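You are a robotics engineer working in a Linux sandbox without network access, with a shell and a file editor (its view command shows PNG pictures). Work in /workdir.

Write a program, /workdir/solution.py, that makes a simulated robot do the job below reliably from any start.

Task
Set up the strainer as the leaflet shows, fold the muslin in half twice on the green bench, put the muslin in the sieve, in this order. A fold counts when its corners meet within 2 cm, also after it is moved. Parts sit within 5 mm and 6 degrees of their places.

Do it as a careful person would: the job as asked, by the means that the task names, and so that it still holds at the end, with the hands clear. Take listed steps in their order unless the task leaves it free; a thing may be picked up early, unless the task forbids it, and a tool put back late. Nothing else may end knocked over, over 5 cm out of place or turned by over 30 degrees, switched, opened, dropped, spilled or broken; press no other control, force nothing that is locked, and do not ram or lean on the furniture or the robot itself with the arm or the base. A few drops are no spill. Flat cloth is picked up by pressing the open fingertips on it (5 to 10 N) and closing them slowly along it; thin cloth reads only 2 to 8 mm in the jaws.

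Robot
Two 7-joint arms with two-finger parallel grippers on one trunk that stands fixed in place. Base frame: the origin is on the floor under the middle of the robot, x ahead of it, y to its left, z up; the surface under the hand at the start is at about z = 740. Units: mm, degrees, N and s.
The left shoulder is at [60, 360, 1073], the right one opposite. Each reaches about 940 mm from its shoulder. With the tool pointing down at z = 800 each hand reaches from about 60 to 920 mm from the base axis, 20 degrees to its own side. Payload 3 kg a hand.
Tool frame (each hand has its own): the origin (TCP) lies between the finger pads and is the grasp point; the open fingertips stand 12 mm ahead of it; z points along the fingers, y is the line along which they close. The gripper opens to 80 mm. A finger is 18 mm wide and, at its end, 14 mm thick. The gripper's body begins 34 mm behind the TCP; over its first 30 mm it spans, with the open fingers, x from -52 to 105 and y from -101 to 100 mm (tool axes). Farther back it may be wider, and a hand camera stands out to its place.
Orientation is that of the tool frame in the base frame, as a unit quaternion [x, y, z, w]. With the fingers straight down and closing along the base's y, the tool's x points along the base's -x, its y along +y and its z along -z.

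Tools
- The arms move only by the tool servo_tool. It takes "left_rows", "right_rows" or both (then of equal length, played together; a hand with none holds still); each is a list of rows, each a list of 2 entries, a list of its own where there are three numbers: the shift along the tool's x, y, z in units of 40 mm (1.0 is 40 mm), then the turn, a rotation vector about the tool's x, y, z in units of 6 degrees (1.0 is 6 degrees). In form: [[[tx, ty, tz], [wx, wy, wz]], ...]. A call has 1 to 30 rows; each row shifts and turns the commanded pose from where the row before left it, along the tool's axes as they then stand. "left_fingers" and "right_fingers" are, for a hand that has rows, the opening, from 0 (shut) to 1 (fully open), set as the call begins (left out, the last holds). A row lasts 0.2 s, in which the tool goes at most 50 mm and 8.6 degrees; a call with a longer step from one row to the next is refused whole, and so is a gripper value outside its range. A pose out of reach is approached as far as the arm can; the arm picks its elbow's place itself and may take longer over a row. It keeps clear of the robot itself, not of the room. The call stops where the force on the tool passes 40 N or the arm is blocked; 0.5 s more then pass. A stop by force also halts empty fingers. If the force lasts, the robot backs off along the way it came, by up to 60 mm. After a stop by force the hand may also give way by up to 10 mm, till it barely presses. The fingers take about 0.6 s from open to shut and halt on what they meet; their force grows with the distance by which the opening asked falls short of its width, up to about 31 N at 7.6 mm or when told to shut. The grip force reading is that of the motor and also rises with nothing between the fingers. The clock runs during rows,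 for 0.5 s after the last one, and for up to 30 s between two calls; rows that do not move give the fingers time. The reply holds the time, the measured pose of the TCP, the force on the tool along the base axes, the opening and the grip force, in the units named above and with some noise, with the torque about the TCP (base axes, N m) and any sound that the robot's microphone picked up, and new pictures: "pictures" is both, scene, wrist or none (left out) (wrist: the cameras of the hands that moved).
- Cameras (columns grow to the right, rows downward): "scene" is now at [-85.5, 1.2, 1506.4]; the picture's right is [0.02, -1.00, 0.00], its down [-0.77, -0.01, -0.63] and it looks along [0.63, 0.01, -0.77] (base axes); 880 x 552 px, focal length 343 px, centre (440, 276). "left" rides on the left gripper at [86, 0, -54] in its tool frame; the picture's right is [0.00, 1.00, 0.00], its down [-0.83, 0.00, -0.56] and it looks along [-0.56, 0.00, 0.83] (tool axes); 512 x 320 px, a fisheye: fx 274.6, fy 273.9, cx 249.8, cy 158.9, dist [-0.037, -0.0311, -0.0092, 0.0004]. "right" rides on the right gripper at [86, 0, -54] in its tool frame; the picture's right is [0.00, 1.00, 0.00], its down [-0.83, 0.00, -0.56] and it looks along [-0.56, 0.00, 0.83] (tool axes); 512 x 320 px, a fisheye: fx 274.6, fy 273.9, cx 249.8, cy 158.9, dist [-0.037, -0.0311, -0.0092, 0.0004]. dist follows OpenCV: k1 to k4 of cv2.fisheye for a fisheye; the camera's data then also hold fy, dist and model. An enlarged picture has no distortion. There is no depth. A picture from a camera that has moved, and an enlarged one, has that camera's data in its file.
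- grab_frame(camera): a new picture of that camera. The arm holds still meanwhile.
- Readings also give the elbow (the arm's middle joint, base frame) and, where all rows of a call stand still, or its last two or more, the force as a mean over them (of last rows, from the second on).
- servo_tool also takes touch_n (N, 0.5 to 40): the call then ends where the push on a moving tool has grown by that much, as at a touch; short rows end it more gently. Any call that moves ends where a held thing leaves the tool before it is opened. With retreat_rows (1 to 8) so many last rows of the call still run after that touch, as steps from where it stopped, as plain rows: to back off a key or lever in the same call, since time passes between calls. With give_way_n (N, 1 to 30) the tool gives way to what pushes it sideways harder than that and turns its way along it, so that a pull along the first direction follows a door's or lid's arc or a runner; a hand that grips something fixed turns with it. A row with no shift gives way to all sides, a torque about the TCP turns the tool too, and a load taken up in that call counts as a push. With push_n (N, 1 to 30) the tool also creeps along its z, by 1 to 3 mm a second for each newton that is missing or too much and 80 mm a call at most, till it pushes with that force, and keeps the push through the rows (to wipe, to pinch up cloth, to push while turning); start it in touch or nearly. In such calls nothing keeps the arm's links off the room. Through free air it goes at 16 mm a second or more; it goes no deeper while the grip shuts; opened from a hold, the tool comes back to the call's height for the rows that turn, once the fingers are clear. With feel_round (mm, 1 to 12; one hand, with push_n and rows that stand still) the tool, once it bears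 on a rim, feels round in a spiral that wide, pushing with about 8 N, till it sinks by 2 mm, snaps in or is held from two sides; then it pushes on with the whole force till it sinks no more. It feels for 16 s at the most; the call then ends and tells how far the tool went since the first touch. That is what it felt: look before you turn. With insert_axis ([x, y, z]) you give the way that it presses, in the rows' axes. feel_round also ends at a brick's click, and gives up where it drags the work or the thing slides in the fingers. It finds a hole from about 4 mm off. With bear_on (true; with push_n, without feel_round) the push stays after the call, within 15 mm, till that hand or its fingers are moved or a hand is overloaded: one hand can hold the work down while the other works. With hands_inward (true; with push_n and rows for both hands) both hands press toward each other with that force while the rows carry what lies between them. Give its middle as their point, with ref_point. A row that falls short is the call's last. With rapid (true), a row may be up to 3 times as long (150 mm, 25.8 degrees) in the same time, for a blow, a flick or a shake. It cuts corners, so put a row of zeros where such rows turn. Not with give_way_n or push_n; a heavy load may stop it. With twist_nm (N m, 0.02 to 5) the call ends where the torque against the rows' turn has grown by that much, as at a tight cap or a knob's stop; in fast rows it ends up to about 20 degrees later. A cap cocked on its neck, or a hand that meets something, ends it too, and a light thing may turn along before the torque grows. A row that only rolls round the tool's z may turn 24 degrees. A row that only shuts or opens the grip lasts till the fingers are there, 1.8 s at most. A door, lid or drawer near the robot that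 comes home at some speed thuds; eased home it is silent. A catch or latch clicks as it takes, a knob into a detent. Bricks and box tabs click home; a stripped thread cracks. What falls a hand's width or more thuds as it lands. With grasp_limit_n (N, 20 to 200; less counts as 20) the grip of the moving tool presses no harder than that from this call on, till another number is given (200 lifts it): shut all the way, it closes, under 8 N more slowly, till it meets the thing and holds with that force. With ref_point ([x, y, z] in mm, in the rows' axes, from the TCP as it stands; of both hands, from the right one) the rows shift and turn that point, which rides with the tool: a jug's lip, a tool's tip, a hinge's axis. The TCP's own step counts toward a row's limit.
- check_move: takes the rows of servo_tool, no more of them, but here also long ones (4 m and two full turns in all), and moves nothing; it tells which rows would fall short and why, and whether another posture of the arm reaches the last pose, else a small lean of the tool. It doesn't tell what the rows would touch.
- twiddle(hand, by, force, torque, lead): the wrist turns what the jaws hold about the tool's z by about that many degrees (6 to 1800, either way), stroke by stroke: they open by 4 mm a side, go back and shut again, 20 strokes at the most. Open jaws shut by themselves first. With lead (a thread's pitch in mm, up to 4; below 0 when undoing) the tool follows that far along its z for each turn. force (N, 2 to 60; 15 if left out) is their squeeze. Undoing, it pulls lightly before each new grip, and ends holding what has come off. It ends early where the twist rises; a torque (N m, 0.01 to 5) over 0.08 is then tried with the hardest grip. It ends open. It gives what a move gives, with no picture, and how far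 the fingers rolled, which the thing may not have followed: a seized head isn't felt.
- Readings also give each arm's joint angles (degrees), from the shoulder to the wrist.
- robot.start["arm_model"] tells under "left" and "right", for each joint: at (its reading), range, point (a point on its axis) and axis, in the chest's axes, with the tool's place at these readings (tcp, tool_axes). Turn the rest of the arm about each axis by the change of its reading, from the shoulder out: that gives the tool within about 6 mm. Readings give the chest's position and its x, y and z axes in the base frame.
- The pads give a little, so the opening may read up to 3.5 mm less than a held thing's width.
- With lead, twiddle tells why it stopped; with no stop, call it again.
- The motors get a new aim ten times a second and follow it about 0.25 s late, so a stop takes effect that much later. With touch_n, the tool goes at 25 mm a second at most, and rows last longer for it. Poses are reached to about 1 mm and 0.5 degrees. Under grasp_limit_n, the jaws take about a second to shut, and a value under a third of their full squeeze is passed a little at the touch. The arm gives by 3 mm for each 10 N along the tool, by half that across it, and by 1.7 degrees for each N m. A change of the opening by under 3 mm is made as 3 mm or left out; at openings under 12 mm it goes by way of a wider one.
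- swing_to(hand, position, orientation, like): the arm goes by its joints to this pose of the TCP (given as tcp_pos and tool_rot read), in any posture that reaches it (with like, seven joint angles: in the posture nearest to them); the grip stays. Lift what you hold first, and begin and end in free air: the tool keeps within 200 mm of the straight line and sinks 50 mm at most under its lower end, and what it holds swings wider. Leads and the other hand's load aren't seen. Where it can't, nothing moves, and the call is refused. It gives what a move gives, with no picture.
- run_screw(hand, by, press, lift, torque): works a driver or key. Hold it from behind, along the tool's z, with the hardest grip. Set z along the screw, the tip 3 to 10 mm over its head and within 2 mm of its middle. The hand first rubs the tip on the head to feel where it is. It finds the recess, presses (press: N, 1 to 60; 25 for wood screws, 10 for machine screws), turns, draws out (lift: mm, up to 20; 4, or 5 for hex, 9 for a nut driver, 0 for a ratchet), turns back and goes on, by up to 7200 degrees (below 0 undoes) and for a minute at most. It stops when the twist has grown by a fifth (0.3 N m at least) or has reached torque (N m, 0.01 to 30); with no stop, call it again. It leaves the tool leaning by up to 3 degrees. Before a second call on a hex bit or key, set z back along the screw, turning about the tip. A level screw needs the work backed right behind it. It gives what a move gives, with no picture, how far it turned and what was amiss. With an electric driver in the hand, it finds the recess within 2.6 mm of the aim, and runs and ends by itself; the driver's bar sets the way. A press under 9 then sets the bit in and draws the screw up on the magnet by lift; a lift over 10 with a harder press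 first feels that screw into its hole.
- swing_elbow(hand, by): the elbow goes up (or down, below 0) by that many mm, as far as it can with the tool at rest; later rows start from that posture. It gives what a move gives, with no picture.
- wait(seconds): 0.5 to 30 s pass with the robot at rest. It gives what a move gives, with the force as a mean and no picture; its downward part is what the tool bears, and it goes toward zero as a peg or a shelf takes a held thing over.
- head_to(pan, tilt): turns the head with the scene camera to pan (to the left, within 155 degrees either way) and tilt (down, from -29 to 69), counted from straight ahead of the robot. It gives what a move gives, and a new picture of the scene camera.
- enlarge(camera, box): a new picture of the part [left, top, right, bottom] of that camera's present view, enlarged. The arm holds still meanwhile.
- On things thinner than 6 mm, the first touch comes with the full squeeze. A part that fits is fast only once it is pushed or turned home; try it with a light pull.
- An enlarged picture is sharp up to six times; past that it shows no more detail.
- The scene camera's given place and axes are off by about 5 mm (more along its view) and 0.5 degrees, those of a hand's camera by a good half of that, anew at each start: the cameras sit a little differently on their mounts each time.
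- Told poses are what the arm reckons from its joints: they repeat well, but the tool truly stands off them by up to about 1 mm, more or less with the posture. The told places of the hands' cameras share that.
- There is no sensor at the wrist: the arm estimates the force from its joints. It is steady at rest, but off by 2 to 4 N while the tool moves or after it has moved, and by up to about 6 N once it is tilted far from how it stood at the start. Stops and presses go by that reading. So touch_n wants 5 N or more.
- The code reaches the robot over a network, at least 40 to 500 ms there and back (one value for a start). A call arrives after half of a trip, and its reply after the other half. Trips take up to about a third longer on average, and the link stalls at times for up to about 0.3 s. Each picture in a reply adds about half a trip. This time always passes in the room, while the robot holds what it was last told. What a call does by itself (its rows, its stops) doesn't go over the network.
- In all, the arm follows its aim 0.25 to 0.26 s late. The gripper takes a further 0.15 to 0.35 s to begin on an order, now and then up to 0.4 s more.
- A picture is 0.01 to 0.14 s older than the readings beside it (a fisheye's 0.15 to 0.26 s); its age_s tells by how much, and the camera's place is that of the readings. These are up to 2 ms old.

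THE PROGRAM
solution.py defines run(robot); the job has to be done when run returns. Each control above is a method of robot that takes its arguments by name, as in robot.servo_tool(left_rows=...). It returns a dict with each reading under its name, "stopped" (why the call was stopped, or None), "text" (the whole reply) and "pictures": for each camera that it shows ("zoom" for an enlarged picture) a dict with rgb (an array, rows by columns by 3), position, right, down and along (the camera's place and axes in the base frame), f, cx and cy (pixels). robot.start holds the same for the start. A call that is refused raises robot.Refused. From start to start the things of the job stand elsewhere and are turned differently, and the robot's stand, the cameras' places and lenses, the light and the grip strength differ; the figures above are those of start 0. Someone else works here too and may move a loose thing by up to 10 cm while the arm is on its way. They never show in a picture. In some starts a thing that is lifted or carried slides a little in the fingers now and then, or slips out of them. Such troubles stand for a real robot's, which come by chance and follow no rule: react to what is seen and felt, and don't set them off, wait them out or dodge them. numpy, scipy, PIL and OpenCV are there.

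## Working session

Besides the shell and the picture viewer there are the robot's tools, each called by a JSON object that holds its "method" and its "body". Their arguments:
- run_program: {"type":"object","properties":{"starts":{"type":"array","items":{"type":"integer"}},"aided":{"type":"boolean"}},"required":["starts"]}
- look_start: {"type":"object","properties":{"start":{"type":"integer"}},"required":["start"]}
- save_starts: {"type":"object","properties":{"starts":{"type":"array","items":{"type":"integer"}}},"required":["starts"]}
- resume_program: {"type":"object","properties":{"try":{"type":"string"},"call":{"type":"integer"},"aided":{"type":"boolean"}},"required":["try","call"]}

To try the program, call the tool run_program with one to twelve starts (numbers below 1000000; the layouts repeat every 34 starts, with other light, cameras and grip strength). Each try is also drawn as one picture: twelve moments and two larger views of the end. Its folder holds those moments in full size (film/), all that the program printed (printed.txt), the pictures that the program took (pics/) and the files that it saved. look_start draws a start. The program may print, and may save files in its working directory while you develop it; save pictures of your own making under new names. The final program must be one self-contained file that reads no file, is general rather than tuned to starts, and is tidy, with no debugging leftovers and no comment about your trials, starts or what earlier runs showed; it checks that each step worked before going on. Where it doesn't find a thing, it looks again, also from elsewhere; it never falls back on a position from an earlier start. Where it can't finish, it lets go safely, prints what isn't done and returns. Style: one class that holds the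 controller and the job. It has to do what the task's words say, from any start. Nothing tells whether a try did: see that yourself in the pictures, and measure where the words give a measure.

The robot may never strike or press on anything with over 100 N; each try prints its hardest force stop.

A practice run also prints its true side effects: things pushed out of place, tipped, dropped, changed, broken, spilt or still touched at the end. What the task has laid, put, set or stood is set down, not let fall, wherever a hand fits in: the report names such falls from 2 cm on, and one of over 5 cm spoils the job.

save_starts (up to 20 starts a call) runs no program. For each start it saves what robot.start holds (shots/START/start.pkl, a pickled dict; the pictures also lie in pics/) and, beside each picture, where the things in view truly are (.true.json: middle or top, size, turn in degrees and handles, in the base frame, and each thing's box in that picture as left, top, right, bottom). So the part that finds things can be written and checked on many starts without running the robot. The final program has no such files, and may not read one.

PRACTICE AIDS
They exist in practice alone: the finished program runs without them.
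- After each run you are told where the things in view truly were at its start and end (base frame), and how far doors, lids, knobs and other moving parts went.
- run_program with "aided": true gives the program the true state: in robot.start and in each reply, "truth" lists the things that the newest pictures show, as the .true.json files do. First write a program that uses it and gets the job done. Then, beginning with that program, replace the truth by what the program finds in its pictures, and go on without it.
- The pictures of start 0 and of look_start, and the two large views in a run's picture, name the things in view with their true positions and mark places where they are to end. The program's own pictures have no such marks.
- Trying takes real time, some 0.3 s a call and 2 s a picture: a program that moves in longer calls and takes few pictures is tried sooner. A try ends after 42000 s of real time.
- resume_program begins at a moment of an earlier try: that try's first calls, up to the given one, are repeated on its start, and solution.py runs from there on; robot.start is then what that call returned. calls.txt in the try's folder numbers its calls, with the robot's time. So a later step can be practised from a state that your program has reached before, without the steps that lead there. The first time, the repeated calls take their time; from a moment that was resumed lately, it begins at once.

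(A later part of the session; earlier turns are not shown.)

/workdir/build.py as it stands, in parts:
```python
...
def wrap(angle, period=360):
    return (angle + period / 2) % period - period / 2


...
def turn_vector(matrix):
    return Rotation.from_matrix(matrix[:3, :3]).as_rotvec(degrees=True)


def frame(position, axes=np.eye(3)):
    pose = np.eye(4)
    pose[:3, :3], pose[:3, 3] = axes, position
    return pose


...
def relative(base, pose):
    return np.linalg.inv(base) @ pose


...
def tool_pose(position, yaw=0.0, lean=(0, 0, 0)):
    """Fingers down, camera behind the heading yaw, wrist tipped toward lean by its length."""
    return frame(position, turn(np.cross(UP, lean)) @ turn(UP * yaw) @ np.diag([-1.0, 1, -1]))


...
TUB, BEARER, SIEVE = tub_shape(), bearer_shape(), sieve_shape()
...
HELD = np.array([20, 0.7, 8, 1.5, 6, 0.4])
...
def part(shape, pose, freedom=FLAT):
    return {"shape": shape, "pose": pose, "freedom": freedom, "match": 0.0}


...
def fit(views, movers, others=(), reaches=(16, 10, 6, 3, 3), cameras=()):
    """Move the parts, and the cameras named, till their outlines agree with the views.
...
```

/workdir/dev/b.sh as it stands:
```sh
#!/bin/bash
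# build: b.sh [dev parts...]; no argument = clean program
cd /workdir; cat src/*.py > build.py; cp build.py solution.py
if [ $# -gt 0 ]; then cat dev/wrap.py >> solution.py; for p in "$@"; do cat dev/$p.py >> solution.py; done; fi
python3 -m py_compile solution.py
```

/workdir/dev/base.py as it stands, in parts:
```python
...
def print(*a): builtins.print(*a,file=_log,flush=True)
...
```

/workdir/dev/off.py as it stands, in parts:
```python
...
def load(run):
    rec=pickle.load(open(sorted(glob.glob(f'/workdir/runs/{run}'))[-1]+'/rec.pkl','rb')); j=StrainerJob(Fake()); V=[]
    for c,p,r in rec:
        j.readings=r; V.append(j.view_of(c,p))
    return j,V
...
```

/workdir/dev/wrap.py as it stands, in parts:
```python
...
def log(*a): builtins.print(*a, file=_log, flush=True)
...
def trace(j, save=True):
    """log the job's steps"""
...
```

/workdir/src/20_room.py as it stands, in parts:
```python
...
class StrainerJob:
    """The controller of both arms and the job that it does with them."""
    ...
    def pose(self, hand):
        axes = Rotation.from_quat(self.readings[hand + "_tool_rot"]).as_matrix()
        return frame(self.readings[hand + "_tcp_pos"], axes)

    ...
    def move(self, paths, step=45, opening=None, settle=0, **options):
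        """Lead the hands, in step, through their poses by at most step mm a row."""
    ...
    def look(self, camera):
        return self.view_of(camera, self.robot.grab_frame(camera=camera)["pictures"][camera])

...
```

```bash
cd /workdir && for s in 7 21 22 27; do echo == $s; grep -v -e survey -e mounts runs/036_start$s/log.txt | cut -c1-150; done
```

```text
== 7
[14 31s] take right bearer [443.5 -79.5 759. ] grip [-62.   0.   0.] 0 cost 4.5 seat
[20 44s]   held [0.3 0.7 1.7] [0.1 0.7 0.3] m0.96
[23 52s]   held [-0.5 -0.2  0.7] [ 0.1 -0.2  0.2] m0.96 [ 584.3 -417.2  740.1] [122.2   0.   -0. ] m0.92
[29 59s]   held [-0.6 -0.1  1. ] [ 0.2 -0.   0.2] m0.96
[29 59s]   lower 0 False [-0.4  0.4  9.7] [-0.  -0.1 -0.1] [0.6, -0.4, 1.2]
[31 61s]   held [-0.2 -0.4  1.1] [0.2 0.  0.4] m0.96 [ 584.3 -417.   740.1] [122.3   0.   -0. ] m0.90
[36 70s]   held [-0.9 -0.4  1.3] [-0.  -2.   0.4] m0.96
[36 70s]   lower 1 False [ 0.6 -0.   4.8] [ 0.2 -2.6  0.1] [1.4, 0.9, 0.7]
[38 73s]   held [-0.7 -0.4  1.1] [-0.2 -2.1  0.3] m0.96 [ 584.7 -417.2  740.1] [122.2   0.   -0. ] m0.94
[42 78s]   held [-0.8 -0.2  1.3] [-0.2 -2.   0.3] m0.96
[42 78s]   lower 1.5 False [ 2.5 -0.2  9.1] [ 0.1  0.  -0.1] [-0.3, 0.1, 0.7]
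[44 81s]   held [-1.  -0.6  0.9] [-0.3 -2.1  0.5] m0.96 [ 584.8 -417.3  740.1] [122.2   0.   -0. ] m0.91
[50 91s]   held [-0.8 -0.7  1.1] [-0.4 -2.1  0.4] m0.96
[50 91s]   lower 2 True [-0.8  0.5 -0. ] [-0.2 -0.2  0.1] [0.8, -0.1, 2.2]
[54 96s]   seated True [  0.1 -75.5  71.9] [179.9  -0.   -1.5] m0.93
[57 104s] take right bearer [ 622.9 -195.5  759. ] grip [-62.   0.   4.] -18 cost 8.0 seat
[63 118s]   held [-0.3  0.7 -1.5] [-0.4  0.9  0.3] m0.96
[67 128s]   held [-0.3 -0.1 -0.2] [ 0.  -0.5 -0.1] m0.96 [ 586.  -416.4  740.1] [122.7  -0.   -0. ] m0.88
[71 134s]   held [-0.3  0.   0.1] [ 0.2 -0.1 -0.1] m0.96
[71 134s]   lower 0 True [-0.1 -0.4 -1.1] [-0.4 -0.1 -0.1] [-0.3, 0.6, 1.6]
[75 140s]   seated True [-0.6 -0.5 71.8] [179.9   0.1  -0.8] m0.91
[78 147s] take right bearer [442.6 333.  759. ] grip [-62.   0.   0.] 0 cost 8.6 seat
[85 165s]   held [-0.4  0.4  0.6] [0.3 0.5 0.2] m0.95
[88 173s]   held [-0.4  0.3 -0.8] [ 0.1 -0.2 -0.1] m0.95 [ 586.6 -416.1  740.1] [122.7  -0.   -0. ] m0.92
[94 181s]   held [-0.5  0.1 -0.6] [ 0.1 -0.5 -0.1] m0.95
[94 181s]   lower 0 True [-0.2 -1.   0.1] [ 0.1 -0.1 -0.3] [0.8, 0.4, 4.7]
[98 186s]   seated True [ 0.  74.7 72.5] [179.5  -0.1  -1.3] m0.90
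[100 191s] take left sieve [602.5 349.  739.9] grip [   0.  -113.5   21. ] 0 cost 31.3 [571. 311.]
[107 203s]   held [-0.6 -0.2  0.7] [ 0.2  0.3 -0. ] m0.96
[111 207s]   held [-0.2  0.   0.6] [ 0.2 -0.2  0.1] m0.96
[117 219s] take right sieve [571. 311. 740.] grip [  0.  113.5  21. ] 0 cost 4.7 seat
[125 236s]   held [ 1.6  0.7 -0.1] [0.5 0.6 0.2] m0.97
[130 246s]   held [-0.1  0.4 -0.3] [-0.9 -0.1 -0. ] m0.97 [ 585.1 -418.1  740.1] [122.6  -0.   -0. ] m0.89
[137 255s]   held [-0.1  0.3  0.6] [-0.9 -0.5 -0.2] m0.97
[137 255s]   lower 0 True [-0.3  0.3 -1.2] [ 0.  -0.5 -0.2] [0.4, 0.0, -2.5]
[141 260s]   seated True [-1.4  1.3 82.3] [-0.4 -0.   0.1] m0.97
[144 268s] PRINT Trying again: no hand can get at the next part
[145 268s] PRINT Trying again: no hand can get at the next part
[146 268s] PRINT Trying again: no hand can get at the next part
[147 268s] PRINT Trying again: no hand can get at the next part
[148 268s] PRINT Trying again: no hand can get at the next part
  File "solution.py", line 981, in repeat     raise RuntimeError("it did not work in the tries allowed") RuntimeError: it did not work in the tries al
== 21
[14 27s] take right bearer [ 513.  -132.6  759. ] grip [-62.   0.   0.] 0 cost 6.1 seat
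[20 38s]   held [-0.   0.4  0.3] [0.1 0.5 0.1] m0.97
[24 47s]   held [ 0.2  0.1 -0.1] [-0.  -0.3  0. ] m0.97 [ 790.3 -482.2  739.9] [88.9 -0.   0. ] m0.94
[30 54s]   held [-0.  -0.1  0.2] [ 0.2 -1.  -0. ] m0.97
[30 54s]   lower 0 False [-0.4  0.2  5.1] [ 5.  -1.5  0.4] [-0.7, 3.0, 0.8]
[32 56s]   held [ 0.1  0.  -0.6] [ 0.3 -1.6 -0. ] m0.97 [ 790.8 -482.   739.9] [88.8 -0.   0. ] m0.96
[38 62s]   held [0.2 0.2 0.2] [ 0.2 -0.9  0.1] m0.97
[38 62s]   lower 1 False [0.8 0.7 8.6] [5.5 0.3 0.2] [-0.8, -0.2, 3.0]
[40 64s]   held [ 0.1  0.1 -0.2] [-0.  -1.5  0. ] m0.97 [ 791.3 -482.   739.9] [89.1 -0.   0. ] m0.95
[46 73s]   held [0.1 0.1 0.5] [-0.1 -1.2  0. ] m0.97
[46 73s]   lower 1.5 True [0.5 0.3 0.2] [ 5.1  0.1 -0. ] [-0.8, -0.2, 2.5]
[50 77s]   seated True [ -0.1 -75.8  72.8] [180.   -0.2  -0.7] m0.95
[52 82s] take right bearer [ 557.4 -467.4  759. ] grip [-62.   0.   0.] 0 cost 5.9 seat
[58 93s]   held [1.3 0.4 0.8] [0.2 0.7 0.2] m0.97
[61 101s]   held [ 0.6 -0.1  0.7] [-0.1 -0.2 -0.1] m0.97 [ 791.8 -480.8  739.9] [89.1 -0.   0. ] m0.96
[67 108s]   held [0.4 0.3 1.3] [ 0.1 -1.8  0. ] m0.97
[67 108s]   lower 0 False [0.8 0.9 4.7] [ 0.2 -2.2  0.2] [-1.5, 0.3, 1.7]
[69 110s]   held [0.3 0.  1.2] [-0.1 -1.8 -0. ] m0.97 [ 791.7 -480.7  739.9] [89.1 -0.   0. ] m0.94
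[75 118s]   held [0.3 0.3 1.5] [-0.1 -1.6 -0. ] m0.97
[75 118s]   lower 1 True [ 0.  -0.3 -0.9] [-0.4  0.3  0.2] [-0.9, 1.4, 0.3]
[79 122s]   seated True [-1.  -0.3 72.5] [ 0.2 -0.1  0.3] m0.97
[81 127s] take right bearer [487.1 302.  759. ] grip [-62.   0.   0.] 0 cost 9.6 seat
[88 143s]   held [-0.4  0.4  0. ] [0.1 0.8 0.3] m0.96
[92 152s]   held [-0.6 -0.1 -0.1] [-0.  -0.3  0.2] m0.96 [ 792.1 -481.1  739.9] [89.1 -0.   0. ] m0.79
[98 158s]   held [-1.1 -0.   0.8] [-0.1 -1.5  0.2] m0.96
[98 158s]   lower 0 False [ 0.6 -0.5  4.6] [ 0.1 -1.9  0.2] [-0.5, 1.4, 3.6]
[100 160s]   held [-0.7 -0.1 -0.4] [-0.3 -2.1  0.1] m0.96 [ 792.1 -480.9  739.9] [89.3 -0.   0. ] m0.83
[106 169s]   held [-1.1 -0.1  0.2] [-0.2 -1.6  0.3] m0.96
[106 169s]   lower 1 True [ 0.4 -1.6 -0.5] [-0.3  0.4 -0.2] [-1.6, 0.5, 2.5]
[110 174s]   seated False [ 0.6 74.6 78.1] [ 0.   2.2 -0.4] m0.85
[113 181s] take right bearer [ 713.4 -479.4  818. ] grip [-62.   0.   4.] -12 cost 7.8 seat
[119 191s]   held [0.5 0.3 5.1] [ 0.4 -1.2  0.2] m0.95
[122 194s]   held [ 0.5  0.1 -0.1] [-0.3 -0.   0. ] m0.95 [ 791.7 -481.1  739.9] [88.5 -0.   0. ] m0.82
[128 201s]   held [ 0.8 -0.1  0.3] [-0.3 -0.1 -0. ] m0.95
[128 201s]   lower 0 False [-0.1 -0.4  7.3] [ 0.2 -0.2 -0.3] [-0.1, -0.1, -0.1]
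[130 203s]   held [ 0.6  0.  -0.1] [-0.3  0.1  0. ] m0.95 [ 791.7 -480.8  739.9] [88.6 -0.   0. ] m0.78
[136 211s]   held [ 1.  -0.   0.4] [-0.4  0.2 -0. ] m0.95
[136 211s]   lower 1 False [-0.3 -0.7  6.4] [ 0.2  0.2 -0. ] [-2.6, 1.6, 0.2]
[138 213s]   held [ 0.6  0.  -0. ] [-0.5  0.  -0. ] m0.95 [ 792.1 -481.3  739.9] [88.4 -0.   0. ] m0.83
[144 220s]   held [ 0.6 -0.   0.2] [-0.5  0.2 -0. ] m0.95
[144 220s]   lower 1.5 False [-0.5  1.2  7.4] [-0.2  0.1 -0.1] [-0.3, 0.9, -1.0]
[146 222s]   held [ 0.7  0.  -0. ] [-0.4  0.1 -0. ] m0.95 [ 791.  -480.8  739.9] [88.2 -0.   0. ] m0.82
[152 227s]   held [1.  0.1 0.2] [-0.4  0.4 -0.1] m0.95
[152 227s]   lower 2 False [ 0.5  0.  17.1] [ 0.2 -0.1  0.1] [-0.8, 1.2, 0.8]
[154 229s]   held [ 0.8  0.1 -1.5] [-0.3  0.3 -0. ] m0.95 [ 790.9 -480.6  739.9] [88.3 -0.   0. ] m0.88
[160 237s]   held [0.6 0.2 0.1] [-0.3  0.7  0. ] m0.95
[160 237s]   lower 2.5 False [-1.  -0.6  4.7] [ 0.2  1.  -0. ] [2.8, 1.3, 4.0]
[161 239s] PRINT Trying again: the bearer does not go onto its seat
[166 248s] take right bearer [ 722.9 -483.7  818.7] grip [-62.   0.   4.] 12 cost 7.6 seat
[172 259s]   held [ 1.5  0.4 -5.1] [ 1.7 -0.2  0.1] m0.93
[175 262s]   held [ 1.3  0.6 -5.7] [ 2.1 -0.6  0.1] m0.93 [ 791.1 -480.3  739.9] [88. -0.  0.] m0.85
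[181 268s]   held [ 1.   0.5 -5. ] [ 2.3 -0.2  0.1] m0.93
[181 268s]   lower 0 False [ 0.1 -0.2  9.6] [-0.1  0.3  0.1] [-2.0, 1.1, 1.4]
[183 270s]   held [ 1.2  0.6 -5.6] [ 2.3 -0.3  0.2] m0.93 [ 790.9 -480.2  739.9] [88. -0.  0.] m0.95
[189 278s]   held [ 0.8  0.5 -5.7] [2.2 0.2 0.2] m0.93
[189 278s]   lower 1 True [ 0.3 -0.2 -0.8] [ 0.1  0.8 -0.4] [-0.8, 1.3, 1.0]
[193 282s]   seated True [-0.1 74.2 72.6] [-0.  -0.1  0.6] m0.96
[195 287s] take right sieve [678.8 255.7 740. ] grip [  0.  113.5  21. ] 0 cost 5.6 seat
[201 301s] PRINT Trying again: the sieve is not square in the jaws
[204 309s] take left sieve [741.6 276.3 740. ] grip [   0.  -113.5   21. ] 0 cost 31.8 [671. 210.]
[211 321s]   held [-0.7  0.5  2.2] [-0.1 -0.3 -0. ] m0.97
[215 325s]   held [-1.4 -0.2  1.1] [ 0.   0.4 -0.1] m0.97
[221 338s] take right sieve [671. 210. 740.] grip [  0.  113.5  21. ] 0 cost 5.3 seat
[229 352s]   held [ 1.7  0.5 -0.7] [-0.3  0.3  0. ] m0.95
[233 360s]   held [-0.3  0.1  0.5] [-0.1 -0.1 -0. ] m0.95 [ 790.  -481.9  739.9] [87.9 -0.   0. ] m0.95
[238 365s]   held [-0.3  0.4  0.7] [-0.1 -0.1 -0. ] m0.95
[238 365s]   lower 0 True [-0.2  0.  -0.1] [-0.4  0.  -0.1] [-1.3, 0.7, -0.6]
[242 370s]   seated True [-2.6  0.4 81.8] [-0.1 -0.1 -0. ] m0.76
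== 22
[14 28s] take right bearer [ 396.8 -392.8  759. ] grip [-62.   0.   0.] 0 cost 5.2 seat
[20 39s]   held [0.7 0.3 1.2] [0.1 0.4 0.1] m0.95
[23 45s]   held [-0.4  0.2  0.7] [-0.2  0.3 -0. ] m0.95 [ 736.6 -373.8  739.9] [97.5  0.   0. ] m0.96
[29 53s]   held [-0.7  0.2  1.2] [ 0.2 -1.3  0. ] m0.95
[29 53s]   lower 0 False [0.1 0.3 4. ] [-0.6 -1.7 -0. ] [-1.2, 0.3, -1.2]
[31 55s]   held [-0.3  0.3  0.5] [-0.  -1.7 -0. ] m0.95 [ 736.3 -373.9  740. ] [97.4  0.   0. ] m0.96
[37 62s]   held [-0.3  0.1  1.1] [ 0.1 -1.1 -0.1] m0.95
[37 62s]   lower 1 False [-1.2 -1.2  8.4] [0.1 0.6 0.2] [-1.1, 0.8, -1.0]
[39 65s]   held [-0.3  0.1  0.5] [-0.1 -1.8 -0.2] m0.95 [ 736.9 -374.6  740. ] [97.4  0.   0. ] m0.97
[45 74s]   held [-0.4  0.1  1.2] [ 0.  -1.3 -0.2] m0.95
[45 74s]   lower 1.5 True [-0.2  0.4 -0.9] [-0.3  0.5  0.2] [-0.9, 0.4, -1.3]
[49 79s]   seated True [ -0.6 -75.4  72.3] [ 0.1 -0.1  0.3] m0.97
[51 84s] take right bearer [374.2 400.6 759. ] grip [-62.   0.   0.] 0 cost 5.8 seat
[58 102s]   held [-0.2  0.3  0.3] [-0.   0.5  0.1] m0.95
[62 112s]   held [-0.1  0.2  0.5] [-0.   0.4  0.1] m0.95 [ 736.7 -375.7  739.9] [97.4 -0.   0. ] m0.97
[68 119s]   held [ 0.1 -0.1  0.3] [-0.1  0.2 -0.1] m0.95
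[68 119s]   lower 0 True [ 0.7  0.3 -0.6] [0.  0.  0.2] [-0.6, 0.7, -0.9]
[72 124s]   seated True [ 0.1 -0.5 72.5] [-0.4 -0.   0.5] m0.98
[74 129s] PRINT Trying again: a bearer is not to be seen
[76 131s] PRINT Trying again: a bearer is not to be seen
[77 131s] PRINT Trying again: a bearer is not to be seen
[78 131s] PRINT Trying again: a bearer is not to be seen
[79 131s] PRINT Trying again: a bearer is not to be seen
[80 131s] PRINT Trying again: a bearer is not to be seen
[81 131s] PRINT Trying again: a bearer is not to be seen
[82 131s] PRINT Trying again: a bearer is not to be seen
  File "solution.py", line 981, in repeat     raise RuntimeError("it did not work in the tries allowed") RuntimeError: it did not work in the tries al
== 27
[14 25s] take right bearer [374.5  72.1 759. ] grip [-62.   0.   0.] 0 cost 4.7 seat
[20 37s]   held [0.2 0.2 1.3] [0.2 0.9 0. ] m0.97
[23 43s]   held [-0.2  0.2  0.5] [-0.1 -0.  -0.1] m0.97 [ 617.  -314.4  739.9] [95.2 -0.   0. ] m0.87
[29 50s]   held [-0.2  0.1  0.8] [-0.1 -0.4 -0.1] m0.97
[29 50s]   lower 0 True [-0.3  0.3  0.2] [ 0.5 -0.3  0.1] [1.3, -1.7, 0.9]
[33 54s]   seated True [ -1.  -75.3  72.6] [0.  0.1 0.3] m0.95
[35 58s] take right bearer [358.6 401.3 759. ] grip [-62.   0.   0.] 0 cost 5.0 seat
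[42 74s]   held [ 0.2  0.3 -0.1] [-0.1  0.4  0.1] m0.95
[45 82s]   held [-0.  -0.2 -0.3] [ 0.1  0.3 -0.1] m0.95 [ 617.2 -314.6  739.9] [95.2 -0.   0. ] m0.95
[51 88s]   held [-0.4  0.1 -0.5] [ 0.4 -0.7  0. ] m0.95
[51 88s]   lower 0 False [0.3 0.1 3.6] [ 0. -1.  0.] [0.8, -1.0, 0.6]
[53 90s]   held [-0.2  0.  -0.4] [ 0.3 -0.7 -0. ] m0.95 [ 617.  -314.5  739.9] [95.2 -0.   0. ] m0.91
[57 96s]   held [ 0.  -0.1 -0.4] [ 0.3 -0.9 -0. ] m0.95
[57 96s]   lower 1 True [-0.4 -0.4  0. ] [ 0.2 -0.1  0.1] [2.7, -1.0, 1.0]
[61 101s]   seated True [-0.2 -0.2 72.8] [-0.   0.   0.6] m0.92
[64 107s] take right bearer [ 447.7 -366.5  759. ] grip [-62.   0.   6.] 24 cost 7.5 seat
[68 114s] EXTRA right hand out of reach, approached as far as the arm can row 1 (row 1: joint 3, 6 at its end (1 is at the shoulder); short by 10.0 mm
[70 117s]   held [0.1 0.7 8.8] [-2.5 -1.1 -0. ] m0.97
[73 121s]   held [0.2 0.8 8. ] [-6.4 -0.7 -0. ] m0.97 [ 617.6 -314.7  739.9] [95.1 -0.   0. ] m0.78
[79 126s]   held [-0.5  0.4 10.7] [-6.6 -3.  -0. ] m0.97
[79 126s]   lower 0 False [ 0.1 -0.9  6.7] [ 0.2 -2.4 -0.1] [-0.2, -2.8, 1.5]
[81 128s]   held [-0.4  0.3 10.9] [-6.5 -3.1 -0. ] m0.97 [ 617.5 -314.1  739.9] [95.2 -0.   0. ] m0.75
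[87 136s]   held [-0.6  0.5 11.5] [-6.  -2.7  0. ] m0.97
[87 136s]   lower 1 True [-0.4 -0.1  0.4] [-0.5  0.2  0.1] [-0.3, -0.2, 3.6]
[91 140s]   seated True [-0.3 74.  72.2] [-0.1  0.   0.3] m0.97
[94 147s] take left sieve [588.6 417.  739.9] grip [   0.  -113.5   21. ] 0 cost 31.3 [515. 360.]
[99 157s] PRINT Trying again: the sieve is not square in the jaws
[102 161s] take right sieve [527.9 382.8 740. ] grip [  0.  113.5  21. ] 0 cost 4.8 seat
[110 176s]   held [-1.   0.2  0. ] [-0.3  0.4  0. ] m0.96
[114 183s]   held [ 1.2  0.5 -0.4] [ 0.2  0.  -0.1] m0.96 [ 617.1 -315.4  739.9] [95.3 -0.   0. ] m0.86
[121 190s]   held [1.7 0.5 0.2] [ 0.2 -0.1 -0.1] m0.96
[121 190s]   lower 0 True [-0.  -0.2  0.1] [-0.3 -0.3  0.1] [0.5, 1.7, 0.9]
[125 194s]   seated True [ 1.   0.2 82.5] [ 0.  -0.1 -0.1] m0.94
[127 198s] DONE
```

```bash
cd /workdir && cat > dev/embed.py <<'E'
import sys,glob,base64,zlib,pickle
run=sorted(glob.glob(f'/workdir/runs/{sys.argv[1]}'))[-1]
b=base64.b85encode(zlib.compress(open(run+'/'+(sys.argv[2] if len(sys.argv)>2 else 'state')+'.pkl','rb').read())).decode()
open('/workdir/dev/st.py','w').write(f'''
import base64,zlib
def restore(robot):
    st=pickle.loads(zlib.decompress(base64.b85decode({b!r})))
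    if 'arm_model' not in robot.start: robot.start['arm_model']={pickle.load(open('/workdir/shots/0/start.pkl','rb'))['arm_model']!r}
    j=StrainerJob(robot); trace(j)
    for k in ('mounts','area','front','cloth_map','tall_map'): setattr(j,k,st[k])
    P=st['poses']; j.tub=part(TUB,P[0]); j.sieve=part(SIEVE,P[1]); j.bearers=[part(BEARER,p) for p in P[2:]]
    j.overview=j.look('scene'); return j
''')
E
python3 dev/embed.py 036_start22
cat > dev/r3.py <<'E'
def run(robot):
    j=restore(robot); h='right'; T=j.pose(h); b=part(BEARER,T@np.linalg.inv(tool_pose([-62,0,0])),HELD); np.set_printoptions(precision=2)
    for d in ((0,0),(0,4),(0,-4),(0,4),(0,0),(4,0),(-4,0),(4,0),(-4,0)):
        j.move({h:T@frame([*d,0])},step=2,settle=2); b['pose']=j.pose(h)@np.linalg.inv(tool_pose([-62,0,0])); nom=b['pose']
        fit([j.look(h)],[j.tub,b],j.bearers[:0]); r=relative(nom,j.tub['pose']); log(d,relative(T,j.pose(h))[:2,3],'tub in bearer',r[:2,3],round(wrap(turn_vector(r)[2],180),2),relative(nom,b['pose'])[:3,3],j.readings['right_ft_force'])
E
dev/b.sh st r3
```

```text
(no output)
```

{"method": "resume_program", "body": {"try": "036_start22", "call": 67}}

```text
start 22: the program ran to its end; ended at 139 s after 19 calls; force stops 0; side effects: strain bar is still touched; picture: runs/037_start22/film.png
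truly, at the start (base frame, mm): straining tub middle [737.0, -374.0, 777.0], turned 97.0 degrees; wooden bearer middle [375.0, 400.0, 759.0], turned 87.0 degrees; wooden bearer middle [389.0, 16.0, 759.0], turned -89.0 degrees; wooden bearer middle [397.0, -392.0, 759.0], turned -105.0 degrees; sieve middle [567.0, 302.0, 758.0], turned 12.0 degrees; muslin middle [585.0, -29.0, 741.0], its own corners [[398.0, 86.0, 770.0], [467.0, -223.0, 741.0], [780.0, -142.0, 741.0], [692.0, 169.0, 741.0]], 100% lying open; green bench top [670.0, 0.0, 740.0], turned -90.0 degrees; sieve top [567.0, 302.0, 744.0], turned 12.0 degrees; leaflet middle [858.0, 16.0, 873.0], turned -82.0 degrees
truly, at the end (base frame, mm): straining tub middle [737.0, -372.0, 777.0], turned 97.0 degrees; wooden bearer middle [736.0, -371.0, 814.0], turned 97.0 degrees; wooden bearer middle [389.0, 16.0, 759.0], turned -89.0 degrees; wooden bearer middle [810.0, -363.0, 814.0], turned -83.0 degrees; sieve middle [567.0, 302.0, 758.0], turned 12.0 degrees; muslin middle [585.0, -29.0, 741.0], its own corners [[398.0, 86.0, 770.0], [467.0, -223.0, 741.0], [780.0, -142.0, 741.0], [692.0, 169.0, 741.0]], 100% lying open; green bench top [670.0, 0.0, 740.0], turned -90.0 degrees; sieve top [567.0, 302.0, 744.0], turned 12.0 degrees; clove canister middle [955.0, -610.0, 803.0], turned -81.0 degrees
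```

```bash
cd /workdir && cat $(ls -d runs/* | tail -1)/log.txt | cut -c1-200; grep survey runs/036_start22/log.txt | sed -n '2,4p';  grep survey runs/036_start7/log.txt | tail -1; python3 - <<'E'
import pickle
for s in (21,27,7):
    print([(r['call'],r['left_opening'],r['right_opening']) for c,p,r in pickle.load(open(f'/workdir/runs/036_start{s}/rec.pkl','rb')) if c!='scene' and min(r['left_opening'],r['right_opening'])<15])
E
sed -n '94,102p' runs/036_start27/calls.txt | tr '\n' ';'
```

```text
(0, 0) [0. 0.] tub in bearer [-1.12 -0.01] -0.0 [-0.29  0.07 -0.78] [-0.3, 0.7, -1.0]
(0, 4) [0.66 3.42] tub in bearer [-0.68 -0.2 ] 0.1 [-0.11  0.04 -1.11] [-0.3, 0.8, -1.3]
(0, -4) [-0.24 -4.27] tub in bearer [-1.73  1.84] 0.2 [-0.03  0.15 -1.09] [-2.0, 1.2, -1.3]
(0, 4) [-0.43  4.78] tub in bearer [-1.44 -0.38] 0.14 [-0.17  0.   -0.94] [0.8, 0.5, -1.3]
(0, 0) [-0.17 -0.22] tub in bearer [-1.47  1.44] 0.13 [ 0.04  0.17 -1.08] [-0.7, 0.1, -1.0]
(4, 0) [3.68 0.39] tub in bearer [1.06 0.54] 0.12 [-0.13  0.07 -0.98] [-0.5, 1.3, -1.1]
(-4, 0) [-3.87 -0.51] tub in bearer [-1.71  1.19] 0.01 [-0.01  0.14 -1.19] [-0.7, -0.6, -0.9]
(4, 0) [ 3.87 -0.29] tub in bearer [1.17 0.81] 0.26 [-0.18  0.21 -0.82] [-0.6, 1.3, -1.7]
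(-4, 0) [-3.62 -0.08] tub in bearer [-1.74  0.31] 0.08 [-0.12  0.08 -0.98] [-2.4, 0.2, -1.9]
[14 28s] survey [ 737 -374  740]0.99 [567 301 740]0.99 [374 401 759]0.96 [389  15 759]0.96 [ 397 -393  759]0.85
[51 84s] survey [ 736 -376  740]0.95 [567 301 740]0.99 [374 401 759]0.96 [389  15 759]0.95 [ 811 -367  812]0.96
[74 129s] survey [ 736 -376  740]0.75 [567 301 740]0.99 [389  15 759]0.95 [ 811 -367  812]0.67
[148 268s] survey [ 585 -418  740]0.98 [ 585 -420  822]0.88 [ 649 -379  812]0.78 [ 516 -463  813]0.77 [ 586 -419  812]0.77
[(206, 60.0, 0.0), (210, 9.0, 0.0), (214, 9.0, 0.0), (228, 23.0, 9.0), (232, 23.0, 9.0), (237, 23.0, 9.0)]
[(105, 0.0, 59.9), (109, 0.0, 8.9), (113, 0.0, 8.9), (120, 0.0, 8.9), (124, 0.0, 23.0)]
[(106, 9.0, 32.0), (110, 9.0, 32.0), (124, 23.0, 9.0), (129, 23.0, 9.0), (136, 23.0, 9.0)]
94 146.6 s enlarge;95 151.2 s servo_tool;96 151.3 s grab_frame;97 152.8 s servo_tool;98 154.9 s servo_tool;99 156.6 s servo_tool;100 158.0 s servo_tool;101 161.1 s servo_tool;102 161.2 s enlarge;
```

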